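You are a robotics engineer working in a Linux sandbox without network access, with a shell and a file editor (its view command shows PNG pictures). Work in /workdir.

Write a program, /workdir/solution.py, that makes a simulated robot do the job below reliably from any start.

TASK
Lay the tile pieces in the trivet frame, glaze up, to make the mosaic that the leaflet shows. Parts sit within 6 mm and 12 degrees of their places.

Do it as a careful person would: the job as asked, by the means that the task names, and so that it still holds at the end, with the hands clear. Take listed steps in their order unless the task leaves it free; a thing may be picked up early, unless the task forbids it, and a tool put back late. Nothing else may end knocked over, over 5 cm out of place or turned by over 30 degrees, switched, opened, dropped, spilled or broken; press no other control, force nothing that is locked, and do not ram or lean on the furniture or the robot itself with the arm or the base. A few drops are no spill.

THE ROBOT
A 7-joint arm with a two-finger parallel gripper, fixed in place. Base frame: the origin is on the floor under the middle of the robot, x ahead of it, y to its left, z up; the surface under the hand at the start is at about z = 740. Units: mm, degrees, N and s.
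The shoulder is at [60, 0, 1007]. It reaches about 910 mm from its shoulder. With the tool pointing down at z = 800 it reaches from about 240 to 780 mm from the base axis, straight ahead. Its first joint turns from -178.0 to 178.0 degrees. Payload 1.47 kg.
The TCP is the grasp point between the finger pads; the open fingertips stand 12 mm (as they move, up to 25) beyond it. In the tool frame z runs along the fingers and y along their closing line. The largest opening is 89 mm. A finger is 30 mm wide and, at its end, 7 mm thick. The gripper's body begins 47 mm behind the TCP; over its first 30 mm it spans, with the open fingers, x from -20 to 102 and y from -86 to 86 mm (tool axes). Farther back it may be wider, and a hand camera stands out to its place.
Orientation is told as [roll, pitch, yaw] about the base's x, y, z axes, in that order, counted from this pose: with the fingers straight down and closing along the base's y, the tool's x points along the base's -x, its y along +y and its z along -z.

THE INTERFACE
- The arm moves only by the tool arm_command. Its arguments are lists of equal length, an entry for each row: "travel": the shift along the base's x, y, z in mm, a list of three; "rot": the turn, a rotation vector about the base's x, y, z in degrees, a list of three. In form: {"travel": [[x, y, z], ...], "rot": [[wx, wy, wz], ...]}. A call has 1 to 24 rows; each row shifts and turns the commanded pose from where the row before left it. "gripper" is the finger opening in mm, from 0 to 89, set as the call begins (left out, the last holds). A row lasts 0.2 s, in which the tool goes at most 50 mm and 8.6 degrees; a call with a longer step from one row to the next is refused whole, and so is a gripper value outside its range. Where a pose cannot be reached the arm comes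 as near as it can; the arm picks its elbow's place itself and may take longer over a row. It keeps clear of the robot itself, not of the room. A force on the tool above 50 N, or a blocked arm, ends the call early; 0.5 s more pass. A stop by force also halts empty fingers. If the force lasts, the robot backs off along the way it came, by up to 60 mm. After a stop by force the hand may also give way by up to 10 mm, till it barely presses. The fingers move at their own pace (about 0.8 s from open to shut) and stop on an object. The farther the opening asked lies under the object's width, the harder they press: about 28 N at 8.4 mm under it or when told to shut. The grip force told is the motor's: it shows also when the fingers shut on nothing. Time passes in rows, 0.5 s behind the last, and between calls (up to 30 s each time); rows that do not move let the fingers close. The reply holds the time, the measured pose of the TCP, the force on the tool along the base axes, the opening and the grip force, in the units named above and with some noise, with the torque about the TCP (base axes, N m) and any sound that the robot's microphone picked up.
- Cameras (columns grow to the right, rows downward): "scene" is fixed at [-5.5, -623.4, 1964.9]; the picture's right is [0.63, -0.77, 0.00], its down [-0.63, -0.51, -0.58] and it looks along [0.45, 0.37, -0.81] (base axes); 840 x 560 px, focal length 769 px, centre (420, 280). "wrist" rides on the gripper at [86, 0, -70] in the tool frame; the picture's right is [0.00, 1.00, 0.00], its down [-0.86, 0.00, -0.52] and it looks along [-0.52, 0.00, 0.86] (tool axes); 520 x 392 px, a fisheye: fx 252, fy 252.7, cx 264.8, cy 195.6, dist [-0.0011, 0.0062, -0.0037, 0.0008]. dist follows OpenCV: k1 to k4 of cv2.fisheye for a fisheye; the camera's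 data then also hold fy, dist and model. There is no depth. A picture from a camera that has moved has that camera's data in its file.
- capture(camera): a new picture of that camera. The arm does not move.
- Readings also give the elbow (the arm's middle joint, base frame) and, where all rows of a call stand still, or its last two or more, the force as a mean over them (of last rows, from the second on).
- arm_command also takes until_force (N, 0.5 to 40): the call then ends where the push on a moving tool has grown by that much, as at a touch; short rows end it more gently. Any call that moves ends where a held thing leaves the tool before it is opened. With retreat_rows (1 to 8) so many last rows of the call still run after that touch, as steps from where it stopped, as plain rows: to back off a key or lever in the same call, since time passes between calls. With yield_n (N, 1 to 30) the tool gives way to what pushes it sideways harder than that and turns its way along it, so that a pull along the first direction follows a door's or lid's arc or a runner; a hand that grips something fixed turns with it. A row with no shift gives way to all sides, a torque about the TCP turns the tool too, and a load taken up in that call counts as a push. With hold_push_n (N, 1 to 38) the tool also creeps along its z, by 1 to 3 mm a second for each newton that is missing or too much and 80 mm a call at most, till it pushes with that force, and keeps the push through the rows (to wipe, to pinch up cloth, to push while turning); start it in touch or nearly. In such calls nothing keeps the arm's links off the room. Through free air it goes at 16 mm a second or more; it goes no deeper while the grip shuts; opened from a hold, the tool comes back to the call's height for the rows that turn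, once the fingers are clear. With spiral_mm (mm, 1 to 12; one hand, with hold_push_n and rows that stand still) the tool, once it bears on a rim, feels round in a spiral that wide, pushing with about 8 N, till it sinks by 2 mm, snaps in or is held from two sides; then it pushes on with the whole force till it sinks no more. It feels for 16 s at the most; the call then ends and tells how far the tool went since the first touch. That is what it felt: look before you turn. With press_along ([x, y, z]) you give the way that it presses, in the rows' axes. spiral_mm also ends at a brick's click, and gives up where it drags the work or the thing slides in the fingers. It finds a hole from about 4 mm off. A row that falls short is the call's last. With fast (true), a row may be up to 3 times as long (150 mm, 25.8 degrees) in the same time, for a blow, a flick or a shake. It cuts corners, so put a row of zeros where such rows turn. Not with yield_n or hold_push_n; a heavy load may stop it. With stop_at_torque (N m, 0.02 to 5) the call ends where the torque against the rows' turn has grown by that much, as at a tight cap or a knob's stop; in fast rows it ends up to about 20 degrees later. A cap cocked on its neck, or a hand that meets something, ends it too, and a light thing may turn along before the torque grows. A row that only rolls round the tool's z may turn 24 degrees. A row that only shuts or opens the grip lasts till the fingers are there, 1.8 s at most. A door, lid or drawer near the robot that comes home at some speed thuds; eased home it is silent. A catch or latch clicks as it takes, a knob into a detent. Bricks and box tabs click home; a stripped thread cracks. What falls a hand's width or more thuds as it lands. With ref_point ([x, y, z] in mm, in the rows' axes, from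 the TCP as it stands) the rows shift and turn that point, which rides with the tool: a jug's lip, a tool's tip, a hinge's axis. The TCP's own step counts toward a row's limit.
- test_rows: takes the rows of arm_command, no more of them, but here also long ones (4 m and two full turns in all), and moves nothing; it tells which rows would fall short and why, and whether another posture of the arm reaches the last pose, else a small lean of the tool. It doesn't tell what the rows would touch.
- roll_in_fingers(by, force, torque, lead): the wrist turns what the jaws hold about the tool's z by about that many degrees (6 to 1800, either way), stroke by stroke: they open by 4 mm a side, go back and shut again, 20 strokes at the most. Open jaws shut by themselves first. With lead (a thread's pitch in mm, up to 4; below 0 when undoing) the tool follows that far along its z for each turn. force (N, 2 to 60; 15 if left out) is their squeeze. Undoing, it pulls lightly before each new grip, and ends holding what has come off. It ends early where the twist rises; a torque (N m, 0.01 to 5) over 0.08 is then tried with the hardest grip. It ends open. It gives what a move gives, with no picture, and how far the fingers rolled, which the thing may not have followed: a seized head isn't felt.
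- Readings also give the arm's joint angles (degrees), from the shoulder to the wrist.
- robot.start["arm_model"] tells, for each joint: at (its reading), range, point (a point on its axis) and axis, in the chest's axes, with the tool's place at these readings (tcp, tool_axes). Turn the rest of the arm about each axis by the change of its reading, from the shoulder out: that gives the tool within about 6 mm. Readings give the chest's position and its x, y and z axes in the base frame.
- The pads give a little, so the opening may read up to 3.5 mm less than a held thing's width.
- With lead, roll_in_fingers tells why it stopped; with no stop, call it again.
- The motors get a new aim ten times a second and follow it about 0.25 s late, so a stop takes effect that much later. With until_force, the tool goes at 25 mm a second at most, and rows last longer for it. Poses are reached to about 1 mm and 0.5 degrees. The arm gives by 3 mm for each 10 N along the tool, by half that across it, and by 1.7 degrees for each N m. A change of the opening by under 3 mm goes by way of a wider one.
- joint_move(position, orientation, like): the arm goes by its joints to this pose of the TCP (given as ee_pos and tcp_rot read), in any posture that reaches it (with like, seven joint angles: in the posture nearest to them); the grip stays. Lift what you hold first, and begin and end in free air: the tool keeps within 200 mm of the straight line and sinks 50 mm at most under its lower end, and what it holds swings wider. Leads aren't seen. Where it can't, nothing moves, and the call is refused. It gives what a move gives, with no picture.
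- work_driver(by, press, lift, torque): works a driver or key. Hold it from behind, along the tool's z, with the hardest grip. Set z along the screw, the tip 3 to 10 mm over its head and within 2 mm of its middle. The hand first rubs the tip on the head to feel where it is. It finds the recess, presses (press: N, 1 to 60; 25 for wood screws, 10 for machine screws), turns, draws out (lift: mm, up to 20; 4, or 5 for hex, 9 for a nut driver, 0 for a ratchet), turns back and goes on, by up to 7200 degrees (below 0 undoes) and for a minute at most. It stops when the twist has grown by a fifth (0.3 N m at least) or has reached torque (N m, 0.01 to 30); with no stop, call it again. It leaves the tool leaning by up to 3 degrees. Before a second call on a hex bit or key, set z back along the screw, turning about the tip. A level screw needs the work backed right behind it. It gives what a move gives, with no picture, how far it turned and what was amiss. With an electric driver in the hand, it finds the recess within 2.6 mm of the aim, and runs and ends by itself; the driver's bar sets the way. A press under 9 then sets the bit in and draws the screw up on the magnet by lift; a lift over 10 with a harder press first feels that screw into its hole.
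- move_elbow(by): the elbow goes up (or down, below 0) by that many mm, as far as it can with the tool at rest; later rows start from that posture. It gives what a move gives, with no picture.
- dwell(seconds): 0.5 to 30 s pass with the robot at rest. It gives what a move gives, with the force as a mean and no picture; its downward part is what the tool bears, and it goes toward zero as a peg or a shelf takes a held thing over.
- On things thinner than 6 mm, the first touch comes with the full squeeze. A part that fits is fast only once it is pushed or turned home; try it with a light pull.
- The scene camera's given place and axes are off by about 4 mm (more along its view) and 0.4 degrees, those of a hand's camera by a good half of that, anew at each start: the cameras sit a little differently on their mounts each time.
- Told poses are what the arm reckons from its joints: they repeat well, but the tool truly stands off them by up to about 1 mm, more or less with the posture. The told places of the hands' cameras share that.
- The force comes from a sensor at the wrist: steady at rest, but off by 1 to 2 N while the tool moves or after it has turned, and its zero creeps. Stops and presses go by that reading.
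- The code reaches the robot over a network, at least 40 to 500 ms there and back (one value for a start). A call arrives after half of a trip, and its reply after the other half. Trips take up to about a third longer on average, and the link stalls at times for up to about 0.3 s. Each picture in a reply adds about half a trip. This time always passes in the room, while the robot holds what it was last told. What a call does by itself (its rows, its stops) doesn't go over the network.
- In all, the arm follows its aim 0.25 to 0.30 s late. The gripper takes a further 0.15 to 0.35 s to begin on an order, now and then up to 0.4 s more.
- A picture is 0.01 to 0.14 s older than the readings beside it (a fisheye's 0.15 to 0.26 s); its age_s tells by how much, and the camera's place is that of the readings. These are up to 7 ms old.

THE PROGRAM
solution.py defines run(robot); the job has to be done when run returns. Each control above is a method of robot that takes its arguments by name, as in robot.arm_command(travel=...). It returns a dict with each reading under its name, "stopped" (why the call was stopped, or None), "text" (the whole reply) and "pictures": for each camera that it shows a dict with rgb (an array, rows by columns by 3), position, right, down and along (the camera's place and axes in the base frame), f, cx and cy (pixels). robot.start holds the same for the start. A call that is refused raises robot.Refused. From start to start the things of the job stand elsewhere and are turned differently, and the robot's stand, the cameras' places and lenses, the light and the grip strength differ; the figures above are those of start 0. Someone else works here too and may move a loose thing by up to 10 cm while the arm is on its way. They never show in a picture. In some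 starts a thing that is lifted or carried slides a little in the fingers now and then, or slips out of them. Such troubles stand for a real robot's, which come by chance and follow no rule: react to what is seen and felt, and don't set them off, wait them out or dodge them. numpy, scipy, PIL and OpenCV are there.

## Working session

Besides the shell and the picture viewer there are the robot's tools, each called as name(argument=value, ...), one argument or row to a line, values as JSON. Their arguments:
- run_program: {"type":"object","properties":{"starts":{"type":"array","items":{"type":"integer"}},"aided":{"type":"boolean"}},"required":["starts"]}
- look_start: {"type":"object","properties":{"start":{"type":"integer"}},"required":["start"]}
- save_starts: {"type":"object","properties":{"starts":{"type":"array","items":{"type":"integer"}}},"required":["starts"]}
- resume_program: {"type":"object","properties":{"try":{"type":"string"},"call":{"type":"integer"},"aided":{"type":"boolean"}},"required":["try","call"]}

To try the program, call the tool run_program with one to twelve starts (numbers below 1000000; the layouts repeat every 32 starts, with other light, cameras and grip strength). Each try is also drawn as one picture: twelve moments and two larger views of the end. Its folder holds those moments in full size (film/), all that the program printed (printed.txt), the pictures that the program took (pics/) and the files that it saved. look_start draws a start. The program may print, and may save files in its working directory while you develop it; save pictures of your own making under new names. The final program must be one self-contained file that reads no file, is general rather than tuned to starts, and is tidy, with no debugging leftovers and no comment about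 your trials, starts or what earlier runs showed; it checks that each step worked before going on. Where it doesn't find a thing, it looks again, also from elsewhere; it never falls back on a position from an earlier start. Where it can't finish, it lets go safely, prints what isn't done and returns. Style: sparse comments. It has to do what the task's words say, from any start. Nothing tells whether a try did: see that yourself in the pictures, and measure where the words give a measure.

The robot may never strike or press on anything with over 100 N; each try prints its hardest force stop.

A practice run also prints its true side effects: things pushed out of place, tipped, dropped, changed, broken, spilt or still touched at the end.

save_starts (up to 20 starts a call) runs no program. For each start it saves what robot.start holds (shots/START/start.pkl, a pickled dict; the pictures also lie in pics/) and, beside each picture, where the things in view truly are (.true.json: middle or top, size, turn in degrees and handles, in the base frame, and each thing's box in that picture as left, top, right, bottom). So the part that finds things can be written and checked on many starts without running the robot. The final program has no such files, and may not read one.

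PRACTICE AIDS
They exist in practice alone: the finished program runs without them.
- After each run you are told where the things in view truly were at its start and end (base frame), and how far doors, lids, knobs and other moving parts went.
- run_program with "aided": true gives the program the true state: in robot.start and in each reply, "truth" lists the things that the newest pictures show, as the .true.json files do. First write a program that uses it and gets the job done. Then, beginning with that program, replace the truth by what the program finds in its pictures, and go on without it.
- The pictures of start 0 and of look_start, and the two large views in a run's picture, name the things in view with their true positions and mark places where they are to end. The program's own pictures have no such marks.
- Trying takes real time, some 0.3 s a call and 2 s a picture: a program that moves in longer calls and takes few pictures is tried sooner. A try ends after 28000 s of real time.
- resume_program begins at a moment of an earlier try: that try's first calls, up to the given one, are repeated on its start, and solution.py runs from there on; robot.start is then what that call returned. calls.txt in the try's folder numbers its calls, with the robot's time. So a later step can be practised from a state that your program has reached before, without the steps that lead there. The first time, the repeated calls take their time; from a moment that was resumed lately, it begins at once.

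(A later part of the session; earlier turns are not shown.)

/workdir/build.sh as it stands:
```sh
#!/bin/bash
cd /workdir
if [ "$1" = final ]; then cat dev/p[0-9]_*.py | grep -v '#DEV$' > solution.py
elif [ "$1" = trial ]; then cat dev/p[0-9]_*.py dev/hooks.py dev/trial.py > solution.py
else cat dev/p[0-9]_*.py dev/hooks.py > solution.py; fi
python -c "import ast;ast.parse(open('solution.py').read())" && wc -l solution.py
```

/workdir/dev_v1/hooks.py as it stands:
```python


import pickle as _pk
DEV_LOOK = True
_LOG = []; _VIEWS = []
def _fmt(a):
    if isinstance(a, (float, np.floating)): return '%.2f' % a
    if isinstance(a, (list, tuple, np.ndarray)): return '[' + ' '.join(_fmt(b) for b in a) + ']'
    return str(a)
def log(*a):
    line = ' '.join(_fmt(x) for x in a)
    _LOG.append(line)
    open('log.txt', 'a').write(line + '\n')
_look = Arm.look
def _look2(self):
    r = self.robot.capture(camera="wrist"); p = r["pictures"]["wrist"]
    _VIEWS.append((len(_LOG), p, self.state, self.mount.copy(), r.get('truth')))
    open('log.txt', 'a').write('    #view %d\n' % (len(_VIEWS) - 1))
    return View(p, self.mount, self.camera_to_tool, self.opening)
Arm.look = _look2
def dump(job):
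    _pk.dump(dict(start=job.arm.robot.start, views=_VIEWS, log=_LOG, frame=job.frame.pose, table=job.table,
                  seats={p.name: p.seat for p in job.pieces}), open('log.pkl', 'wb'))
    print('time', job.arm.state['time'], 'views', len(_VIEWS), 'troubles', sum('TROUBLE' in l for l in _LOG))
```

```bash
cd /workdir && sed -n 330,760p dev/p7_job.py; cat dev/hooks.py
```

```text
class Job(Scene):
    def __init__(self, robot):
        super().__init__(robot)
        self.fine = {p: Grips(p, FINE, False) for p in self.pieces}
        self.rough = {}
        self.grip = self.held = self.origin = None
        self.touched = False
        self.tries, self.slides, self.amiss = Counter(), Counter(), {}

    # ------------------------------------------------------------ choosing

    def pick_cost(self, piece, grips, pose):
        around = self.solids(piece) + self.frame.walls()
        cost = stance_cost(self.room, grips.at(pose), grips.opening, around, HOVER)
        return cost + grips.flaw + 0.2 * np.abs(grips.local[:, 4])

    def place_cost(self, piece):
        grips = self.fine[piece]
        stances = grips.at(self.frame.pose @ piece.place)
        around = [p.solid(p.pose) for p in self.laid(piece)]
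        return (stance_cost(self.room, stances, grips.width + 8.0, [], CARRY)
                + 1.5 * (finger_room(stances, grips.width + 4.0, around) < 1.0))

    def choose_grip(self, piece):
        """A grip that serves in the frame as well, else one for setting the piece aside first."""
        grips, placing = self.fine[piece], self.place_cost(piece)
        cost = self.pick_cost(piece, grips, piece.pose) + placing
        if slope_of(piece.pose) > 3.0:
            cost[:] = np.inf
        if cost.min() > (placing + grips.flaw + 0.2 * np.abs(grips.local[:, 4])).min() + 11.0:
            if piece not in self.rough:
                self.rough[piece] = Grips(piece, ROUGH, True)
            other = self.pick_cost(piece, self.rough[piece], piece.pose)
            if other.min() + 6.0 < cost.min():
                grips, cost = self.rough[piece], other
        if not np.isfinite(cost.min()):
            return None
        stances = grips.at(piece.pose)
        k = (cost + 0.004 * np.abs(stances[:, 3:] - self.arm.stance[3:]) @ [1.0, 5.0]).argmin()
        fine = grips is self.fine[piece]
        return Grip(stances[k], grips.width[k], grips.opening[k], fine, grips, k)

    def best_seat(self, piece, bumps=()):
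        """Its place in the frame, eased away from close neighbours and from seats that failed."""
        steps = np.arange(-2.5, 2.6, 0.25)
        x, y, yaw = (a.ravel() for a in np.meshgrid(steps, steps, np.arange(-2.0, 2.1, 0.5)))
        ring = along_outline(piece.outline, 7.0)
        points = (np.linalg.norm(ring, axis=1)[:, None] * direction(bearing(ring) + yaw[:, None])
                  + np.stack([x, y], 1)[:, None] + piece.place[:2, 3])
        cost = 0.1 * (x ** 2 + y ** 2 + yaw ** 2)
        cost += np.maximum(2.0 + (np.abs(points) - FRAME_IN).max((1, 2)), 0.0) ** 2
        for other in self.pieces:
            if other is not piece and apart(other.place, piece.place)[0] < 85.0:
                there = other.place if other.seat is None else levelled(other.seat, FLOOR + THICK)
                gap = other.solid(there).gap(at_height(points, FLOOR + THICK / 2)).min(1)
                wanted, weight = (3.2, 0.3) if other.seat is None else (2.4, 1.0)
                cost += weight * np.maximum(wanted - gap, 0.0) ** 2
        for seat in bumps:
            dx, dy = seat[:2, 3] - piece.place[:2, 3]
            cost += 20.0 * (np.hypot(x - dx, y - dy) < 1.1)
        k = cost.argmin()
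        return piece.place @ flat_pose(x[k], y[k], 0.0, yaw[k])

    def release_height(self, piece, tool):
        """How far above its seat the piece is let go, so that the fingers touch nothing."""
        around = self.solids(piece) + self.frame.walls()
        lifts = np.arange(0.5, 9.1, 0.2)
        stances = np.array([raised(stance_of(tool), dz) for dz in lifts])
        free = np.minimum(*(finger_room(stances, self.arm.opening + more, around)
                            for more in (0.0, 9.0))) > 0.9
        return lifts[free.argmax()] if free.any() else lifts[-1]

    def holding_at(self, piece, x, y, yaw, clear):
        """The stance, leaning as it does now, that holds the piece there, clear of the table."""
        now = self.arm.pose @ self.held
        tool = flat_pose(x, y, 0.0, yaw) @ inv(levelled(now, 0.0)) @ self.arm.pose
        low = np.vstack([self.load(piece), finger_points([self.arm.opening], TIPS)[0]])
        return raised(stance_of(tool), self.table + clear - apply(tool, low)[:, 2].min())

    def load(self, piece):
        return apply(self.held, at_height(piece.outline, -THICK))

    # ------------------------------------------------------------ handling

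    def approach(self, piece, hover):
        """Hovers over the piece; tells whether it lies as thought, so that a grip can be had."""
        self.travel(raised(hover.stance, HOVER), hover.opening)
        view = self.arm.look()
        fit = piece.fit([view], piece.pose, FLAT, WIDE, self.state_at(piece.pose))
        log('  hover', hover.stance, hover.width, hover.fine, hover.grips.flaw[hover.index], 'fit', fit.score, fit.good, apart(fit.pose, piece.pose))  #DEV
        self.review(view, piece)
        if not fit.good:
            hover.grips.blame(hover.index)
            self.doubt(piece)
            self.spot([view])
            return False
        piece.pose = fit.pose
        self.grip = self.choose_grip(piece)
        return self.grip is not None and np.abs(self.grip.stance - hover.stance).max() < 9.0

    def pick(self, piece):
        arm, grip = self.arm, self.grip
        stopped = (arm.go(raised(grip.stance, HOVER - 8.0), gripper=float(grip.opening))
                   or arm.go(raised(grip.stance, 11.0), mm=5.0, until_force=7.0)
                   or arm.go(grip.stance, mm=2.5, until_force=6.0, rest=1))
        if stopped:
            raise Trouble("the fingers met something")
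        log('  there', arm.stance - grip.stance)  #DEV
        arm.grip(grip.width - 11.0)
        log('  grip', arm.opening - grip.width, arm.state['grip_force'], arm.stance - grip.stance, arm.state['ft_force'])  #DEV
        if arm.opening < grip.width - 8.0:
            raise Trouble("the fingers shut on nothing")
        self.held, self.origin = inv(arm.pose) @ piece.pose, piece.pose
        unless(arm.rise(CARRY, mm=10.0, rest=2))
        return self.measure_held(piece, arm.look(), WIDE)

    def measure_held(self, piece, view, spans):
        """Measures how the piece sits in the fingers; tells whether it is still near level."""
        if not self.holds():
            raise Trouble("it slipped out")
        guess = view.tool @ self.held
        pivot = flat_pose(*guess[:3, 3], self.arm.stance[3])
        fit = piece.fit([view], guess, CLAMPED, spans, "held", pivot)
        if fit.score < 0.88:
            starts = [pivot @ step_pose(np.array([0, 0, -drop, 0, pitch, yaw])) @ inv(pivot) @ guess
                      for drop, pitch, yaw in SLIDES]
            other = best_fit(piece.fit([view], T, CLAMPED, WIDE, "held", pivot) for T in starts)
            if other.score < 0.8:
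                other = piece.fit([view], other.pose, FREE, WIDE, "held")
            if other.merit > fit.merit + 0.07:
                fit = other
        d = inv(pivot) @ fit.pose @ inv(guess) @ pivot  #DEV
        log('  held', fit.score, fit.merit, d[:3, 3], Rotation.from_matrix(d[:3, :3]).as_rotvec(degrees=True), 'slope', slope_of(fit.pose))  #DEV
        if fit.good:
            self.held = inv(view.tool) @ fit.pose
        piece.pose = view.tool @ self.held
        return fit.good and slope_of(piece.pose) < 7.0

    def carry(self, piece, x, y, yaw):
        clear = max(apply(self.arm.pose, self.load(piece))[:, 2].min() - self.table, CARRY)
        self.travel(self.holding_at(piece, x, y, yaw, clear), load=self.load(piece), rest=0)

    def let_go(self, widen=9.0):
        self.arm.grip(self.arm.opening + widen)
        self.held = None
        self.arm.rise(25.0, mm=10.0, rest=2)

    def put_down(self, piece, x, y, yaw):
        self.carry(piece, x, y, yaw)
        self.arm.go(self.holding_at(piece, x, y, yaw, 6.0), mm=5.0, until_force=6.0)
        stopped = self.arm.go(self.holding_at(piece, x, y, yaw, 0.5), mm=1.5, until_force=4.0)
        log('  aside', x, y, stopped, self.arm.state['ft_force'])  #DEV
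        piece.pose = levelled(self.arm.pose @ self.held, self.table + THICK)
        self.let_go(14.0)

    def set_aside(self, piece):
        """Puts the held piece down on the table where a good grip on it can be had."""
        now, placing = self.arm.pose @ self.held, self.place_cost(piece)
        here, options = self.arm.stance, []
        for radius in (70.0, 55.0, 42.0):
            for xy in self.bare_spots(now[:2, 3], radius, piece)[:120:10]:
                for roll in (0, 35, -35, 70, -70, 95, -95, 125, -125):
                    yaw = yaw_of(now) + azimuth(xy) - roll - here[3]
                    down = self.holding_at(piece, *xy, yaw, 0.5)
                    cost = stance_cost(self.room, down[None], self.arm.opening + 14.0, [], HOVER)[0]
                    if np.isfinite(cost) and self.room.route(
                            here, raised(down, CARRY), self.arm.opening, here[2], self.load(piece)):
                        again = self.pick_cost(piece, self.fine[piece],
                                               flat_pose(*xy, self.table + THICK, yaw)) + placing
                        options.append((cost + min(again.min(), 99.0)
                                        + np.linalg.norm(xy - now[:2, 3]) / 60.0, *xy, yaw))
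            if options and min(options)[0] < 20.0:
                break
        if not options:
            raise Trouble("there is no room to set it down")
        self.put_down(piece, *min(options)[1:])

    def insert(self, piece):
        """Lowers the held piece into its place and lets go; False if it is still held."""
        arm, bumps = self.arm, []
        target = self.frame.pose @ self.best_seat(piece)
        self.carry(piece, *target[:2, 3], yaw_of(target))
        while True:
            seat = self.best_seat(piece, bumps[1:])
            over = self.frame.pose @ flat_pose(0, 0, THICK + 6.0, 0) @ seat @ inv(self.held)
            unless(arm.shift(over, mm=5.0, until_force=6.0, rest=2))
            view = arm.look()
            if not self.measure_held(piece, view, NEAR):
                return False
            if not self.track_frame(view, [piece.solid(piece.pose, 1.0)]):
                self.put_down(piece, *self.origin[:2, 3], yaw_of(self.origin))
                self.refind_frame()
                return True
            tool = self.frame.pose @ seat @ inv(self.held)
            lift = self.release_height(piece, tool)
            stopped = arm.shift(flat_pose(0, 0, THICK + 2.5, 0) @ tool, mm=2.0, until_force=6.0)
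            log('  over', arm.pose[:3, 3] - tool[:3, 3], yaw_of(arm.pose @ inv(tool)))  #DEV
            if not stopped and mismatch(piece, arm.pose @ self.held, tool @ self.held) > 2.5:
                raise Trouble("the arm fell short")
            stopped = stopped or arm.shift(flat_pose(0, 0, lift, 0) @ tool, mm=1.2, until_force=3.5)
            log('  down', (inv(piece.place) @ seat)[:2, 3], yaw_of(seat), 'lift', lift, (stopped or '')[:30], arm.pose[:3, 3] - tool[:3, 3], yaw_of(arm.pose @ inv(tool)), arm.state['ft_force'])  #DEV
            if not self.holds():
                raise Trouble("it slipped out")
            if not stopped or arm.pose[2, 3] - tool[2, 3] < max(lift + 1.0, 3.0) or len(bumps) > 3:
                break
            bumps.append(seat)
        piece.pose = self.frame.pose @ seat
        self.let_go()
        self.examine(piece, piece.pose, 135.0, arm.look())
        return True

    def holds(self):
        return self.held is not None and self.arm.opening > self.grip.width - 8.0

    def slide(self, piece, target):
        """Presses on the piece with both fingertips and slides it to that pose."""
        arm, pose = self.arm, piece.pose
        stances = leaning_stances(pose[:3, 3])
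        sides = normals_of(piece.outline)
        across = np.abs(direction(stances[:, 3] + 90.0 - yaw_of(pose)) @ sides.T) + 1e-6
        span = (((sides * piece.outline).sum(1) - 4.0) / across).min(1)
        openings = np.clip(2.0 * span - 14.0, 0.0, 45.0) * (slope_of(pose) < 1.0)
        stances = by_tips(stances, openings)
        sunk = -piece.solid(pose).gap(on_tool(stances, finger_points(openings, TIPS))).min(1)
        stances[:, 2] += sunk
        cost = stance_cost(self.room, stances, openings, self.solids(piece), HOVER)
        cost += 0.2 * stances[:, 4] - 0.2 * openings + 2.0 * sunk
        if not np.isfinite(cost.min()):
            raise Trouble("it is out of reach")
        touch = stances[cost.argmin()]
        self.travel(raised(touch, 45.0), openings[cost.argmin()])
        touched = (arm.go(raised(touch, 7.0), mm=5.0, until_force=4.0)
                   or arm.go(raised(touch, -5.0), mm=1.0, until_force=3.0))
        shift, turn = target[:2, 3] - pose[:2, 3], wrap(yaw_of(target) - yaw_of(pose))
        log('  slide', piece.name, shift, turn, touch, openings[cost.argmin()], bool(touched), arm.stance - touch, arm.state['ft_force'])  #DEV
        if touched:
            middle = flat_pose(*pose[:3, 3], 0.0)
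            steps = [(0.0, -0.9), (0.0, -1.8)] + [(f, -1.8) for f in np.linspace(0, 1, 15)]
            steps += [(1.0, dz) for dz in (-1.8, -1.8, 0.0, 2.0, 4.0)]
            arm.follow([middle @ flat_pose(*f * shift, dz, f * turn) @ inv(middle) @ arm.pose
                        for f, dz in steps])
            log('  slid', arm.stance - touch)  #DEV
            piece.pose = levelled(target, pose[2, 3])
        self.see_result(piece)

    def push(self, piece, target):
        """Nudges the raised side of a sloping piece toward that pose, so that it drops flat."""
        arm, solid = self.arm, piece.solid(piece.pose)
        ring = at_height(along_outline(piece.outline, 4.0), 0.0)
        edge = apply(piece.pose, ring)
        moves, inward = (apply(target, ring) - edge)[:, :2], unit((piece.pose[:3, 3] - edge)[:, :2])
        k = ((moves * inward).sum(1) + 0.6 * edge[:, 2]).argmax()
        way = np.r_[unit(inward[k] + 0.4 * unit(moves[k])), 0.0, 0.0, 0.0]
        length = np.clip(moves[k] @ way[:2] + 0.7, 2.5, 15.0)
        levels = self.table + 1.5 + np.array([RIM, FLOOR + THICK])
        stances = np.vstack([by_tips(leaning_stances([*edge[k, :2], z]), 0.0) for z in levels])
        cost = 0.2 * stances[:, 4] + np.repeat([0.0, 3.0], len(stances) // 2)
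        for _ in range(50):
            inside = finger_room(stances, 0.0, [solid]) < 0.0
            stances[inside] -= 0.5 * way
            cost[inside] += 0.5
        around = self.solids(piece) + self.frame.walls()
        for along in (-4.0, length):
            cost += stance_cost(self.room, stances + along * way, 0.0, around, HOVER)
        if not np.isfinite(cost.min()):
            raise Trouble("it is out of reach")
        start = stances[cost.argmin()] - 4.0 * way
        self.travel(raised(start, 45.0), 0.0)
        unless(arm.go(raised(start, 10.0), mm=5.0, until_force=4.0))
        touched = arm.go(raised(start, -2.2), mm=1.0, until_force=2.5)
        log('  push', piece.name, edge[k], way[:2], length, start, bool(touched), arm.stance - start, arm.state['ft_force'])  #DEV
        if not touched or arm.stance[2] < start[2] + 1.0:
            arm.rise(2.0)
            arm.shift(flat_pose(*(4.0 + length) * way[:3], 0.0) @ arm.pose, mm=1.5, until_force=4.0)
            log('  pushed', bool(arm.state['stopped']), arm.stance - start, arm.state['ft_force'])  #DEV
            arm.shift(flat_pose(*-1.5 * way[:3], 0.0) @ arm.pose)
        self.see_result(piece)

    def see_result(self, piece):
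        self.arm.rise(26.0, mm=10.0)
        self.arm.grip(MAX_OPENING)
        self.examine(piece, piece.pose, 135.0, self.arm.look())

    def in_the_way(self, piece):
        """The laid neighbour that narrows the piece's place too much, if there is one."""
        ring = at_height(along_outline(piece.outline, 3.0), -THICK / 2)
        ring = apply(self.best_seat(piece), ring)
        gaps = {p: p.solid(p.seat).gap(ring).min() for p in self.laid()}
        log('  gaps', sorted(gaps.values())[:3])  #DEV
        if min(gaps.values(), default=9.0) > 1.2:
            return None
        astray = {p: mismatch(p, p.seat, p.place) - 0.7 * self.slides[p]
                  for p, gap in gaps.items() if gap < 1.8}
        worst = max(astray, key=astray.get)
        return worst if astray[worst] > 1.0 else None

    def toward_room(self, piece):
        """A pose a little nearer to free room, for a piece that cannot be gripped where it is."""
        here = piece.pose[:2, 3]
        if slope_of(piece.pose) > 3.0:
            return flat_pose(*(here + 6.0 * unit(piece.pose[:2, 2])), 0.0, yaw_of(piece.pose))
        if self.in_frame(piece.pose, -4.0):
            empty = [p.place[:3, 3] for p in self.pieces if p.seat is None]
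            spots = apply(self.frame.pose, np.mean(empty, axis=0))[None, :2]
        else:
            spots = self.bare_spots(here, 50.0, piece)
        if not len(spots):
            raise Trouble("there is no way to grip it")
        return flat_pose(*(here + 22.0 * unit(spots[0] - here)), 0.0, yaw_of(piece.pose))

    def step(self, piece):
        """Does the next thing that brings the piece nearer to lying in its place."""
        self.arm.tidy_posture()
        if piece in self.unsure:
            return self.search(piece)
        self.touched = True
        neighbour = self.in_the_way(piece)
        if neighbour is not None:
            self.slides[neighbour] += 1
            return self.slide(neighbour, self.frame.pose @ neighbour.place)
        shift, turn = apart(piece.pose, self.frame.pose @ piece.place)
        slope, low = slope_of(piece.pose), piece.corners(piece.pose)[:, 2].min() - self.table
        near = shift < 20.0 and turn < 25.0 and slope < 25.0
        nudge = near and low < FLOOR + THICK + 3.0 and self.slides[piece] < 3
        grip = None if nudge else self.choose_grip(piece)
        if grip is None:
            self.slides[piece] += 1
            target = self.frame.pose @ self.best_seat(piece) if near else self.toward_room(piece)
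            return (self.push if slope > 3.0 else self.slide)(piece, target)
        if self.approach(piece, grip):
            self.slides[piece] = 0
            if not (self.pick(piece) and self.grip.fine and self.insert(piece)):
                self.set_aside(piece)

    def recover(self, piece):
        """Leaves the hand empty and above the table, the piece put down if it is still held."""
        if self.grip is not None:
            self.grip.grips.blame(self.grip.index)
        if self.holds():
            try:
                self.arm.rise(10.0)
                self.set_aside(piece)
            except Trouble:
                if self.holds():
                    self.arm.rise(self.table - self.arm.pose[2, 3], mm=3.0, until_force=4.0)
        if self.held is not None:
            piece.pose = levelled(self.arm.pose @ self.held, self.table + THICK)
        if self.holds():
            self.let_go(14.0)
        elif self.arm.pose[2, 3] < self.table + 70.0:
            self.arm.rise(30.0, mm=10.0)
        self.held = None
        self.doubt(piece)

    def lay_all(self):
        """Always works on the first piece, in the leaflet's order, that does not lie right."""
        while todo := [p for p in self.pieces if p.seat is None and self.tries[p] < TRIES]:
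            piece, self.grip = todo[0], None
            self.tries[piece] += 1
            log(piece.name, self.arm.state['time'])  #DEV
            try:
                self.step(piece)
            except Trouble as trouble:
                log('  TROUBLE', trouble)  #DEV
                self.amiss[piece] = str(trouble)
                self.tries[piece] += 6 * (self.amiss[piece] == "it is not in sight")
                self.recover(piece)

    def withdraw(self):
        self.arm.tidy_posture()
        try:
            self.travel(stance((450.0, 0.0, self.table + 220.0), 0.0, 0.0), MAX_OPENING)
        except Trouble:
            self.arm.rise(60.0, mm=10.0, until_force=8.0)


def attempt(action, times):
    """Repeats the action until it goes through; returns what was amiss if it never does."""
    amiss = None
    for _ in range(times):
        try:
            return action()
        except Trouble as trouble:
            log('  TROUBLE', trouble)  #DEV
            amiss = str(trouble)
    return amiss


def run(robot):
    job = Job(robot)
    amiss = attempt(job.get_bearings, 3)
    if amiss:
        print(f"Not done: no piece is laid, as {amiss}.")
        job.withdraw()
        dump(job)  #DEV
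        return
    if 'trial' in globals(): trial(job)  #DEV
    job.lay_all()
    for _ in range(3):
        job.touched = False
        amiss = attempt(job.check, 2)
        job.lay_all()
        if not job.touched:
            break
    job.withdraw()
    if amiss:
        print(f"Not done: the last look at the mosaic ({amiss}).")
    for piece in job.pieces:
        if piece.seat is None:
            print(f"Not done: the {piece.name} ({job.amiss.get(piece, 'it does not sit right')}).")
    print(f"{len(job.laid())} of {len(job.pieces)} pieces lie in their places.")
    dump(job)  #DEV


import pickle as _pk

_LOG = []; _VIEWS = []
def _fmt(a):
    if isinstance(a, (float, np.floating)): return '%.2f' % a
    if isinstance(a, (list, tuple, np.ndarray)): return '[' + ' '.join(_fmt(b) for b in a) + ']'
    return str(a)
def log(*a):
    line = ' '.join(_fmt(x) for x in a)
    _LOG.append(line)
    open('log.txt', 'a').write(line + '\n')
_look = Arm.look
def _look2(self):
    r = self.robot.capture(camera="wrist"); p = r["pictures"]["wrist"]
    _VIEWS.append((len(_LOG), p, self.state, self.mount.copy(), r.get('truth')))
    open('log.txt', 'a').write('    #view %d\n' % (len(_VIEWS) - 1))
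    return View(p, self.mount, self.camera_to_tool, self.opening)
Arm.look = _look2
def dump(job):
    _pk.dump(dict(start=job.arm.robot.start, views=_VIEWS, log=_LOG, frame=job.frame.pose, table=job.table,
                  seats={p.name: p.seat for p in job.pieces}), open('log.pkl', 'wb'))
    print('time', job.arm.state['time'], 'views', len(_VIEWS), 'troubles', sum('TROUBLE' in l for l in _LOG))
```

```bash
cd /workdir && ./build.sh && cat dev/brief.sh && sed -n 20,50p dev/p7_job.py
```

```text
1813 solution.py
#!/bin/bash
# only the unusual lines of a log
awk '/#view|there \[|  grip|  over|gaps|  hover/ {next}
/  frame/ && $2>0.6 {next}
/  held/ && $2>0.8 {next}
/  seat/ && $5>0.85 && $NF<3.0 {next}
/  check/ && $5>0.85 && $NF<3.0 {next}
/  down/ && !/stopped/ {next}
/^(small|large) .* piece [0-9]/ {k=$1$2; if(k!=last){last=k; pend=$0; next}}
{if(pend!=""){print pend; pend=""} print}' "$1/log.txt" | cut -c1-190


class Scene:
    """Where the frame and the pieces are, and the moves that it takes to see them."""

    def __init__(self, robot):
        self.arm, self.frame, self.room = Arm(robot), Frame(), Room(TABLE)
        self.pieces = [Piece(*entry) for entry in MOSAIC]
        self.unsure = set(self.pieces)

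    @property
    def table(self):
        return self.room.table

    def laid(self, but=None):
        return [p for p in self.pieces if p.seat is not None and p is not but]

    def solids(self, but=None, grow=0.0):
        return [p.solid(p.pose, grow) for p in self.pieces if p.pose is not None and p is not but]

    def travel(self, goal, opening=None, load=NO_LOAD, rest=2):
        here = self.arm.stance
        options = {} if opening is None else {"gripper": float(opening)}
        height = here[2] if len(load) else self.table + 70.0
        way = self.room.route(here, goal, max(self.arm.opening, opening or 0.0), height, load)
        if way is None:
            raise Trouble("there is no clear way")
        unless(self.arm.go(*way, mm=28.0 if len(load) else 40.0, rest=rest, **options))
        if rest and np.abs(self.arm.stance - goal).max() > 6.0:
            raise Trouble("the arm fell short")
```

run_program(
  starts=[10,12,15,16,17,18,19],
  aided=true,
)

```text
start 10: the program ran to its end; ended at 643 s after 406 calls; force stops 0; side effects: none; picture: runs/015_start10/film.png
truly, at the start (base frame, mm): trivet frame middle [681.0, 33.0, 749.0], turned -102.0 degrees; small tile piece middle [722.0, 335.0, 745.0], turned 105.0 degrees; small tile piece middle [713.0, -313.0, 745.0], turned -105.0 degrees; small tile piece middle [416.0, -80.0, 745.0], turned -150.0 degrees; small tile piece middle [551.0, 233.0, 745.0], turned 42.0 degrees; small tile piece middle [399.0, 43.0, 745.0], turned 48.0 degrees; small tile piece middle [491.0, 350.0, 745.0], turned -39.0 degrees; small tile piece middle [496.0, 18.0, 745.0], turned -140.0 degrees; large tile piece middle [590.0, 316.0, 745.0], turned -78.0 degrees; large tile piece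 middle [607.0, -160.0, 745.0], turned -2.0 degrees; large tile piece middle [718.0, -166.0, 745.0], turned -178.0 degrees; large tile piece middle [423.0, 238.0, 745.0], turned 70.0 degrees; large tile piece middle [542.0, 144.0, 745.0], turned 87.0 degrees; large tile piece middle [496.0, -178.0, 745.0], turned 83.0 degrees; large tile piece middle [453.0, -262.0, 745.0], turned -94.0 degrees; knurled valve nut middle [515.0, 425.0, 747.0], turned -90.0 degrees
truly, at the end (base frame, mm): trivet frame middle [681.0, 33.0, 749.0], turned -102.0 degrees; small tile piece middle [717.0, -46.0, 757.0], turned -101.0 degrees; small tile piece middle [714.0, -10.0, 757.0], turned -102.0 degrees; small tile piece middle [734.0, 97.0, 757.0], turned -101.0 degrees; small tile piece middle [717.0, 16.0, 757.0], turned -102.0 degrees; small tile piece middle [312.0, -1.0, 745.0], turned 50.0 degrees; small tile piece middle [629.0, -27.0, 757.0], turned -101.0 degrees; small tile piece middle [692.0, 101.0, 757.0], turned -101.0 degrees; large tile piece middle [669.0, 50.0, 757.0], turned -101.0 degrees; large tile piece middle [737.0, 58.0, 757.0], turned -104.0 degrees; large tile piece middle [626.0, 11.0, 757.0], turned -101.0 degrees; large tile piece middle [667.0, 2.0, 757.0], turned -100.0 degrees; large tile piece middle [653.0, 107.0, 757.0], turned -101.0 degrees; large tile piece middle [680.0, -34.0, 757.0], turned -100.0 degrees; large tile piece middle [701.0, 59.0, 757.0], turned -101.0 degrees
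Not done: the small green piece (there is no clear way).
13 of 14 pieces lie in their places.
time 643.0 views 117 troubles 14

start 12: the program ran to its end; ended at 477 s after 299 calls; force stops 0; side effects: none; picture: runs/015_start12/film.png
truly, at the start (base frame, mm): trivet frame middle [629.0, 151.0, 749.0], turned -92.0 degrees; small tile piece middle [667.0, 423.0, 745.0], turned -18.0 degrees; small tile piece middle [463.0, 129.0, 745.0], turned -51.0 degrees; small tile piece middle [674.0, -172.0, 745.0], turned 138.0 degrees; small tile piece middle [772.0, 105.0, 745.0], turned 176.0 degrees; small tile piece middle [478.0, -6.0, 745.0], turned -59.0 degrees; small tile piece middle [435.0, 320.0, 745.0], turned -17.0 degrees; small tile piece middle [501.0, 209.0, 745.0], turned 16.0 degrees; large tile piece middle [366.0, 447.0, 745.0], turned 13.0 degrees; large tile piece middle [590.0, -47.0, 745.0], turned 180.0 degrees; large tile piece middle [748.0, -45.0, 745.0], turned -159.0 degrees; large tile piece middle [756.0, 333.0, 745.0], turned -95.0 degrees; large tile piece middle [769.0, 207.0, 745.0], turned -26.0 degrees; large tile piece middle [615.0, 332.0, 745.0], turned 139.0 degrees; large tile piece middle [363.0, -71.0, 745.0], turned -71.0 degrees
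truly, at the end (base frame, mm): trivet frame middle [629.0, 151.0, 749.0], turned -92.0 degrees; small tile piece middle [678.0, 78.0, 757.0], turned -90.0 degrees; small tile piece middle [669.0, 111.0, 757.0], turned -93.0 degrees; small tile piece middle [671.0, 224.0, 757.0], turned -92.0 degrees; small tile piece middle [667.0, 138.0, 757.0], turned -91.0 degrees; small tile piece middle [580.0, 172.0, 757.0], turned -91.0 degrees; small tile piece middle [590.0, 83.0, 757.0], turned -90.0 degrees; small tile piece middle [627.0, 217.0, 757.0], turned -92.0 degrees; large tile piece middle [613.0, 165.0, 757.0], turned -92.0 degrees; large tile piece middle [681.0, 187.0, 757.0], turned -93.0 degrees; large tile piece middle [577.0, 120.0, 757.0], turned -92.0 degrees; large tile piece middle [620.0, 118.0, 757.0], turned -91.0 degrees; large tile piece middle [589.0, 218.0, 757.0], turned -92.0 degrees; large tile piece middle [640.0, 84.0, 757.0], turned -93.0 degrees; large tile piece middle [645.0, 177.0, 757.0], turned -92.0 degrees
14 of 14 pieces lie in their places.
time 477.0 views 85 troubles 1

start 15: the program ran to its end; ended at 451 s after 303 calls; force stops 0; side effects: none; picture: runs/015_start15/film.png
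truly, at the start (base frame, mm): trivet frame middle [597.0, 28.0, 749.0], turned -91.0 degrees; small tile piece middle [609.0, 186.0, 745.0], turned -83.0 degrees; small tile piece middle [456.0, -163.0, 745.0], turned -50.0 degrees; small tile piece middle [384.0, -37.0, 745.0], turned -100.0 degrees; small tile piece middle [733.0, 81.0, 745.0], turned 113.0 degrees; small tile piece middle [661.0, -332.0, 745.0], turned -119.0 degrees; small tile piece middle [476.0, 285.0, 745.0], turned -151.0 degrees; small tile piece middle [486.0, 199.0, 745.0], turned -73.0 degrees; large tile piece middle [772.0, 304.0, 745.0], turned -2.0 degrees; large tile piece middle [671.0, -167.0, 745.0], turned 79.0 degrees; large tile piece middle [580.0, -162.0, 745.0], turned -134.0 degrees; large tile piece middle [755.0, 156.0, 745.0], turned -96.0 degrees; large tile piece middle [367.0, 54.0, 745.0], turned 48.0 degrees; large tile piece middle [763.0, -282.0, 745.0], turned 10.0 degrees; large tile piece middle [527.0, -263.0, 745.0], turned -56.0 degrees
truly, at the end (base frame, mm): trivet frame middle [597.0, 28.0, 749.0], turned -91.0 degrees; small tile piece middle [646.0, -44.0, 757.0], turned -91.0 degrees; small tile piece middle [637.0, -11.0, 757.0], turned -91.0 degrees; small tile piece middle [638.0, 100.0, 757.0], turned -94.0 degrees; small tile piece middle [635.0, 15.0, 757.0], turned -91.0 degrees; small tile piece middle [548.0, 48.0, 757.0], turned -90.0 degrees; small tile piece middle [558.0, -42.0, 757.0], turned -90.0 degrees; small tile piece middle [593.0, 96.0, 757.0], turned -92.0 degrees; large tile piece middle [580.0, 41.0, 757.0], turned -90.0 degrees; large tile piece middle [647.0, 63.0, 757.0], turned -92.0 degrees; large tile piece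 middle [546.0, -5.0, 757.0], turned -90.0 degrees; large tile piece middle [589.0, -4.0, 757.0], turned -91.0 degrees; large tile piece middle [555.0, 94.0, 757.0], turned -91.0 degrees; large tile piece middle [607.0, -38.0, 757.0], turned -91.0 degrees; large tile piece middle [612.0, 55.0, 757.0], turned -90.0 degrees
14 of 14 pieces lie in their places.
time 451.1 views 86 troubles 0

start 16: the program ran to its end; ended at 574 s after 370 calls; force stops 0; side effects: none; picture: runs/015_start16/film.png
truly, at the start (base frame, mm): trivet frame middle [614.0, 30.0, 749.0], turned -92.0 degrees; small tile piece middle [755.0, 211.0, 745.0], turned -166.0 degrees; small tile piece middle [657.0, -180.0, 745.0], turned 79.0 degrees; small tile piece middle [451.0, 149.0, 745.0], turned 61.0 degrees; small tile piece middle [768.0, 76.0, 745.0], turned 178.0 degrees; small tile piece middle [773.0, -36.0, 745.0], turned -96.0 degrees; small tile piece middle [470.0, 298.0, 745.0], turned -11.0 degrees; small tile piece middle [560.0, 276.0, 745.0], turned -119.0 degrees; large tile piece middle [575.0, 357.0, 745.0], turned 85.0 degrees; large tile piece middle [464.0, -87.0, 745.0], turned -122.0 degrees; large tile piece middle [745.0, -160.0, 745.0], turned 51.0 degrees; large tile piece middle [661.0, 384.0, 745.0], turned 120.0 degrees; large tile piece middle [738.0, 283.0, 745.0], turned -171.0 degrees; large tile piece middle [419.0, 53.0, 745.0], turned -135.0 degrees; large tile piece middle [556.0, -181.0, 745.0], turned 91.0 degrees
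truly, at the end (base frame, mm): trivet frame middle [614.0, 30.0, 749.0], turned -92.0 degrees; small tile piece middle [663.0, -43.0, 757.0], turned -92.0 degrees; small tile piece middle [654.0, -5.0, 757.0], turned -92.0 degrees; small tile piece middle [655.0, 103.0, 757.0], turned -94.0 degrees; small tile piece middle [652.0, 20.0, 757.0], turned -93.0 degrees; small tile piece middle [565.0, 52.0, 757.0], turned -95.0 degrees; small tile piece middle [573.0, -37.0, 757.0], turned -89.0 degrees; small tile piece middle [611.0, 100.0, 757.0], turned -93.0 degrees; large tile piece middle [599.0, 44.0, 757.0], turned -91.0 degrees; large tile piece middle [665.0, 64.0, 757.0], turned -93.0 degrees; large tile piece middle [563.0, 1.0, 757.0], turned -90.0 degrees; large tile piece middle [605.0, -2.0, 757.0], turned -92.0 degrees; large tile piece middle [573.0, 98.0, 757.0], turned -91.0 degrees; large tile piece middle [625.0, -37.0, 757.0], turned -92.0 degrees; large tile piece middle [629.0, 60.0, 757.0], turned -92.0 degrees
14 of 14 pieces lie in their places.
time 573.9 views 113 troubles 1

start 17: the program ran to its end; ended at 588 s after 325 calls; force stops 0; side effects: none; picture: runs/015_start17/film.png
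truly, at the start (base frame, mm): trivet frame middle [675.0, 110.0, 749.0], turned -90.0 degrees; small tile piece middle [803.0, 190.0, 745.0], turned 82.0 degrees; small tile piece middle [557.0, -62.0, 745.0], turned 81.0 degrees; small tile piece middle [729.0, -163.0, 745.0], turned 175.0 degrees; small tile piece middle [733.0, 405.0, 745.0], turned 165.0 degrees; small tile piece middle [800.0, 59.0, 745.0], turned 141.0 degrees; small tile piece middle [476.0, 363.0, 745.0], turned 79.0 degrees; small tile piece middle [606.0, 279.0, 745.0], turned 1.0 degrees; large tile piece middle [459.0, 246.0, 745.0], turned 173.0 degrees; large tile piece middle [574.0, -229.0, 745.0], turned -40.0 degrees; large tile piece middle [758.0, -49.0, 745.0], turned 129.0 degrees; large tile piece middle [731.0, 318.0, 745.0], turned -44.0 degrees; large tile piece middle [437.0, 151.0, 745.0], turned 101.0 degrees; large tile piece middle [542.0, 110.0, 745.0], turned 169.0 degrees; large tile piece middle [651.0, -109.0, 745.0], turned 159.0 degrees
truly, at the end (base frame, mm): trivet frame middle [675.0, 110.0, 749.0], turned -90.0 degrees; small tile piece middle [727.0, 38.0, 757.0], turned -89.0 degrees; small tile piece middle [717.0, 74.0, 757.0], turned -91.0 degrees; small tile piece middle [715.0, 183.0, 757.0], turned -92.0 degrees; small tile piece middle [714.0, 99.0, 757.0], turned -90.0 degrees; small tile piece middle [627.0, 128.0, 757.0], turned -88.0 degrees; small tile piece middle [639.0, 41.0, 757.0], turned -88.0 degrees; small tile piece middle [671.0, 177.0, 757.0], turned -90.0 degrees; large tile piece middle [660.0, 124.0, 757.0], turned -88.0 degrees; large tile piece middle [725.0, 145.0, 757.0], turned -90.0 degrees; large tile piece middle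 [625.0, 76.0, 757.0], turned -89.0 degrees; large tile piece middle [667.0, 79.0, 757.0], turned -89.0 degrees; large tile piece middle [632.0, 175.0, 757.0], turned -89.0 degrees; large tile piece middle [689.0, 44.0, 757.0], turned -89.0 degrees; large tile piece middle [690.0, 139.0, 757.0], turned -88.0 degrees
14 of 14 pieces lie in their places.
time 588.0 views 88 troubles 0

start 18: the program ran to its end; ended at 443 s after 288 calls; force stops 0; side effects: none; picture: runs/015_start18/film.png
truly, at the start (base frame, mm): trivet frame middle [605.0, 75.0, 749.0], turned -86.0 degrees; small tile piece middle [756.0, 224.0, 745.0], turned -89.0 degrees; small tile piece middle [480.0, -203.0, 745.0], turned 0.0 degrees; small tile piece middle [420.0, 24.0, 745.0], turned 111.0 degrees; small tile piece middle [756.0, 110.0, 745.0], turned 4.0 degrees; small tile piece middle [499.0, -64.0, 745.0], turned -3.0 degrees; small tile piece middle [747.0, 309.0, 745.0], turned 143.0 degrees; small tile piece middle [550.0, 249.0, 745.0], turned 174.0 degrees; large tile piece middle [419.0, 338.0, 745.0], turned 88.0 degrees; large tile piece middle [758.0, -188.0, 745.0], turned -54.0 degrees; large tile piece middle [658.0, -215.0, 745.0], turned 84.0 degrees; large tile piece middle [663.0, 307.0, 745.0], turned 29.0 degrees; large tile piece middle [744.0, 3.0, 745.0], turned 3.0 degrees; large tile piece middle [371.0, -133.0, 745.0], turned -117.0 degrees; large tile piece middle [647.0, -80.0, 745.0], turned 69.0 degrees
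truly, at the end (base frame, mm): trivet frame middle [605.0, 75.0, 749.0], turned -86.0 degrees; small tile piece middle [662.0, 8.0, 757.0], turned -83.0 degrees; small tile piece middle [650.0, 41.0, 757.0], turned -86.0 degrees; small tile piece middle [639.0, 151.0, 757.0], turned -87.0 degrees; small tile piece middle [645.0, 66.0, 757.0], turned -87.0 degrees; small tile piece middle [556.0, 90.0, 757.0], turned -84.0 degrees; small tile piece middle [574.0, 2.0, 757.0], turned -84.0 degrees; small tile piece middle [597.0, 139.0, 757.0], turned -85.0 degrees; large tile piece middle [590.0, 88.0, 757.0], turned -85.0 degrees; large tile piece middle [652.0, 111.0, 757.0], turned -86.0 degrees; large tile piece middle [559.0, 39.0, 757.0], turned -84.0 degrees; large tile piece middle [600.0, 42.0, 757.0], turned -85.0 degrees; large tile piece middle [559.0, 138.0, 757.0], turned -85.0 degrees; large tile piece middle [625.0, 10.0, 757.0], turned -87.0 degrees; large tile piece middle [618.0, 104.0, 757.0], turned -85.0 degrees
14 of 14 pieces lie in their places.
time 443.1 views 82 troubles 0

start 19: the program ran to its end; ended at 553 s after 323 calls; force stops 0; side effects: none; picture: runs/015_start19/film.png
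truly, at the start (base frame, mm): trivet frame middle [721.0, -34.0, 749.0], turned -163.0 degrees; small tile piece middle [466.0, 236.0, 745.0], turned 121.0 degrees; small tile piece middle [788.0, -250.0, 745.0], turned -164.0 degrees; small tile piece middle [623.0, -320.0, 745.0], turned 154.0 degrees; small tile piece middle [750.0, 154.0, 745.0], turned -70.0 degrees; small tile piece middle [492.0, -6.0, 745.0], turned -32.0 degrees; small tile piece middle [514.0, 122.0, 745.0], turned 85.0 degrees; small tile piece middle [603.0, 135.0, 745.0], turned 102.0 degrees; large tile piece middle [723.0, 392.0, 745.0], turned 63.0 degrees; large tile piece middle [703.0, -229.0, 745.0], turned 33.0 degrees; large tile piece middle [629.0, -204.0, 745.0], turned -82.0 degrees; large tile piece middle [735.0, 266.0, 745.0], turned 147.0 degrees; large tile piece middle [569.0, 374.0, 745.0], turned -97.0 degrees; large tile piece middle [416.0, -1.0, 745.0], turned -175.0 degrees; large tile piece middle [487.0, -182.0, 745.0], turned -89.0 degrees; crank middle [515.0, -651.0, 750.0], turned -90.0 degrees
truly, at the end (base frame, mm): trivet frame middle [721.0, -34.0, 749.0], turned -163.0 degrees; small tile piece middle [669.0, -104.0, 757.0], turned -163.0 degrees; small tile piece middle [699.0, -85.0, 757.0], turned -163.0 degrees; small tile piece middle [803.0, -50.0, 757.0], turned -163.0 degrees; small tile piece middle [722.0, -74.0, 757.0], turned -163.0 degrees; small tile piece middle [724.0, 18.0, 757.0], turned -162.0 degrees; small tile piece middle [644.0, -21.0, 757.0], turned -161.0 degrees; small tile piece middle [785.0, -10.0, 757.0], turned -163.0 degrees; large tile piece middle [729.0, -17.0, 757.0], turned -162.0 degrees; large tile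 piece middle [770.0, -72.0, 757.0], turned -163.0 degrees; large tile piece middle [675.0, 4.0, 757.0], turned -163.0 degrees; large tile piece middle [686.0, -36.0, 757.0], turned -162.0 degrees; large tile piece middle [771.0, 26.0, 757.0], turned -162.0 degrees; large tile piece middle [661.0, -67.0, 757.0], turned -162.0 degrees; large tile piece middle [754.0, -40.0, 757.0], turned -163.0 degrees
14 of 14 pieces lie in their places.
time 552.9 views 86 troubles 0
```

```bash
cd /workdir && for s in 10 12 15 16 17 18 19; do echo "=== $s"; dev/brief.sh runs/015_start$s; done | cut -c1-170
```

```text
=== 10
  find [345 0 0 0] [[680.61 33.28] [611.38 748.10] [591.15 629.01] [665.64 466.05]]
touch 739.84 [-0.10 0.00 0.70]
calib 0.77 [681.16 34.85 739.84] -101.47
missing []
small red piece 112.90
  aside 675.00 225.00 None [-0.30 0.00 -0.40]
small red piece 135.70
large yellow piece 271.90
  TROUBLE stopped in row 22: the held thing left the tool; the commanded pose is now the measured one
large yellow piece 291.20
  seat large yellow piece 1.00 drift [-6.62 -5.65] 11.85 off 27.41
large yellow piece 295.80
  slide large yellow piece [11.89 -14.27] -17.82 [657.97 10.18 788.52 -58.08 8.00] 32.34 True [0.03 -0.08 -0.22 0.19 -0.20] [-0.20 0.00 0.30]
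  slid [8.63 -16.18 3.88 -17.51 -0.10]
  seat large yellow piece 1.00 drift [-2.51 -2.68] 7.07 off 7.34
large yellow piece 316.20
  slide large yellow piece [2.02 -3.09] -6.94 [664.79 -2.39 788.75 -74.18 8.00] 30.15 True [0.21 -0.11 -0.25 -0.12 0.00] [-0.10 0.10 0.40]
  slid [-0.39 -2.51 4.05 -6.63 0.00]
  seat large yellow piece 1.00 drift [-0.68 -2.89] 5.83 off 5.61
large yellow piece 334.70
  slide large yellow piece [2.24 -1.36] -5.86 [664.07 -4.26 788.50 -74.36 8.00] 30.59 True [0.53 -0.54 -0.10 0.13 -0.10] [-0.30 0.10 0.90]
  slid [1.93 -1.54 3.40 -5.95 0.00]
  seat large yellow piece 1.00 drift [-1.69 -0.81] 4.17 off 4.42
large yellow piece 353.10
small orange piece 463.20
  TROUBLE stopped in row 6: the held thing left the tool; the commanded pose is now the measured one
small orange piece 477.40
  examine 5 [[0.83 492.69 348.35 749.39 0.75] [0.89 492.59 348.46 749.03 1.76]]
small orange piece 483.00
small green piece 540.70
  TROUBLE the fingers shut on nothing
small green piece 554.30
  examine 9 [[1.00 312.30 -4.45 749.25 1.72]]
small green piece 558.10
  TROUBLE there is no clear way
small green piece 558.10
  examine 8 [[0.93 312.01 -3.94 749.95 1.06]]
small green piece 562.80
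  TROUBLE there is no clear way
small green piece 564.50
  examine 9 [[1.00 311.66 -3.93 749.80 1.29]]
small green piece 570.10
  TROUBLE there is no clear way
small green piece 571.70
  examine 9 [[0.96 311.87 -3.57 750.50 0.92]]
small green piece 577.40
  TROUBLE there is no clear way
small green piece 579.00
  examine 7 [[1.00 311.74 -4.17 749.71 1.19]]
small green piece 584.20
  TROUBLE there is no clear way
small green piece 585.80
  examine 8 [[0.97 311.88 -3.69 750.42 0.74]]
small green piece 591.60
  TROUBLE there is no clear way
small green piece 593.30
  examine 8 [[1.00 311.95 -4.06 750.48 1.47]]
small green piece 598.60
  TROUBLE there is no clear way
small green piece 601.70
  examine 8 [[1.00 311.75 -4.08 749.91 1.51]]
small green piece 607.10
  TROUBLE there is no clear way
small green piece 608.70
  examine 9 [[1.00 311.95 -3.60 749.98 0.81]]
small green piece 614.10
  TROUBLE there is no clear way
small green piece 615.90
  examine 8 [[1.00 311.77 -4.32 749.59 1.14]]
small green piece 621.70
  TROUBLE there is no clear way
small green piece 621.70
  examine 9 [[1.00 311.86 -3.78 750.89 0.85]]
small green piece 626.80
  TROUBLE there is no clear way
small green piece 626.80
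  examine 8 [[1.00 311.75 -4.37 749.17 0.80]]
=== 12
  find [342] [[626.42 149.43]]
touch 740.04 [0.30 -0.30 0.50]
calib 0.80 [628.45 150.70 740.04] -91.92
missing []
large green piece 52.90
  TROUBLE the fingers shut on nothing
large green piece 70.00
  examine 8 [[0.98 593.04 -133.16 750.24 3.42]]
large green piece 75.30
=== 15
  find [269] [[599.22 24.33]]
touch 739.94 [-0.30 0.00 0.20]
calib 0.76 [596.88 28.11 739.94] -91.22
missing []
large red piece 280.70
  slide small teal piece [2.06 0.92] 0.75 [596.74 103.06 790.42 55.31 16.00] 28.24 True [0.06 -0.36 -0.42 0.26 -0.10] [0.00 -0.10 0.20]
  slid [0.96 1.34 3.58 0.76 -0.20]
large red piece 302.10
small orange piece 353.50
  slide large yellow piece [1.09 1.19] -0.72 [589.81 -15.60 788.41 -60.62 8.00] 32.52 True [0.59 0.30 -0.11 -0.08 -0.10] [-0.10 0.00 0.60]
  slid [2.29 1.70 4.19 -0.68 -0.10]
small orange piece 370.80
=== 16
  find [396 0 28] [[614.71 26.00] [594.58 686.89] [667.51 520.65]]
touch 740.04 [0.00 -0.20 0.40]
calib 0.76 [613.49 31.33 740.04] -92.01
missing []
large green piece 50.90
  TROUBLE stopped in row 8: the held thing left the tool; the commanded pose is now the measured one
large green piece 72.70
  seat large green piece 0.08 drift [5.79 -11.60] -3.49 off 128.50
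  examine 1 []
  examine 1 []
  examine 1 []
large green piece 130.90
large green piece 135.50
  examine 3 [[1.00 517.35 -53.63 757.34 36.97]]
large green piece 140.60
large green piece 147.00
large green piece 150.20
  aside 465.00 -210.00 None [0.50 0.50 0.50]
large green piece 170.90
large green piece 175.70
=== 17
  find [315 102] [[674.21 108.73] [654.34 88.42]]
touch 739.64 [-0.20 0.00 0.50]
calib 0.77 [674.40 110.57 739.64] -89.85
missing []
small red piece 127.60
  aside 450.00 -15.00 None [-0.50 -0.20 0.20]
small red piece 153.20
  seat small red piece 0.77 drift [0.82 -0.43] 0.99 off 0.96
  examine 6 [[0.93 729.13 37.84 763.08 1.47]]
small blue piece 217.80
  aside 480.00 465.00 None [0.00 -0.20 -0.30]
small blue piece 245.30
large red piece 397.90
  slide small teal piece [1.78 0.91] 0.63 [672.56 185.63 789.66 61.38 16.00] 31.72 True [0.84 0.47 -0.16 0.35 0.20] [-0.70 0.20 0.90]
  slid [1.64 1.47 3.54 0.82 0.20]
large red piece 418.10
=== 18
  find [397 97 0] [[607.82 75.13] [589.88 44.98] [667.03 519.27]]
touch 739.34 [-0.70 -0.30 0.20]
calib 0.77 [604.83 75.32 739.34] -85.60
missing []
large green piece 50.10
  held 0.75 0.67 [0.07 0.07 0.23] [0.02 -0.71 0.17] slope 0.94
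  down [0.00 -0.25] 0.00 lift 0.50 stopped in row 11: the force o [0.43 1.02 1.24] -0.13 [0.00 -0.10 0.50]
small red piece 107.70
  held 0.77 0.67 [-0.19 0.55 -0.05] [0.01 0.08 -0.30] slope 0.12
  held 0.77 0.67 [0.12 0.01 0.02] [0.00 0.15 0.24] slope 0.35
small teal piece 216.80
  update small red piece 1.00 [-1.60 -0.84] -2.04
large yellow piece 243.80
  update small red piece 1.00 [1.12 0.62] 1.46
=== 19
  find [448 0 0 0] [[721.10 -34.17] [663.31 748.09] [191.23 174.31] [642.43 680.36]]
touch 740.14 [-0.50 0.20 1.10]
calib 0.83 [721.26 -34.13 740.14] -162.59
missing []
small red piece 118.50
  down [-0.25 -0.25] 0.00 lift 0.50 stopped in row 11: the force o [0.46 0.16 0.13] -0.21 [0.00 0.20 0.30]
small white piece 149.10
  aside 540.00 -285.00 None [0.10 0.10 -0.10]
small white piece 179.20
large red piece 358.80
  seat large red piece 0.77 drift [0.49 -0.37] 0.99 off 1.23
  examine 6 [[0.89 768.04 30.63 762.32 1.71]]
large orange piece 391.60
  aside 645.00 285.00 None [-0.10 0.00 -0.20]
large orange piece 416.40
```

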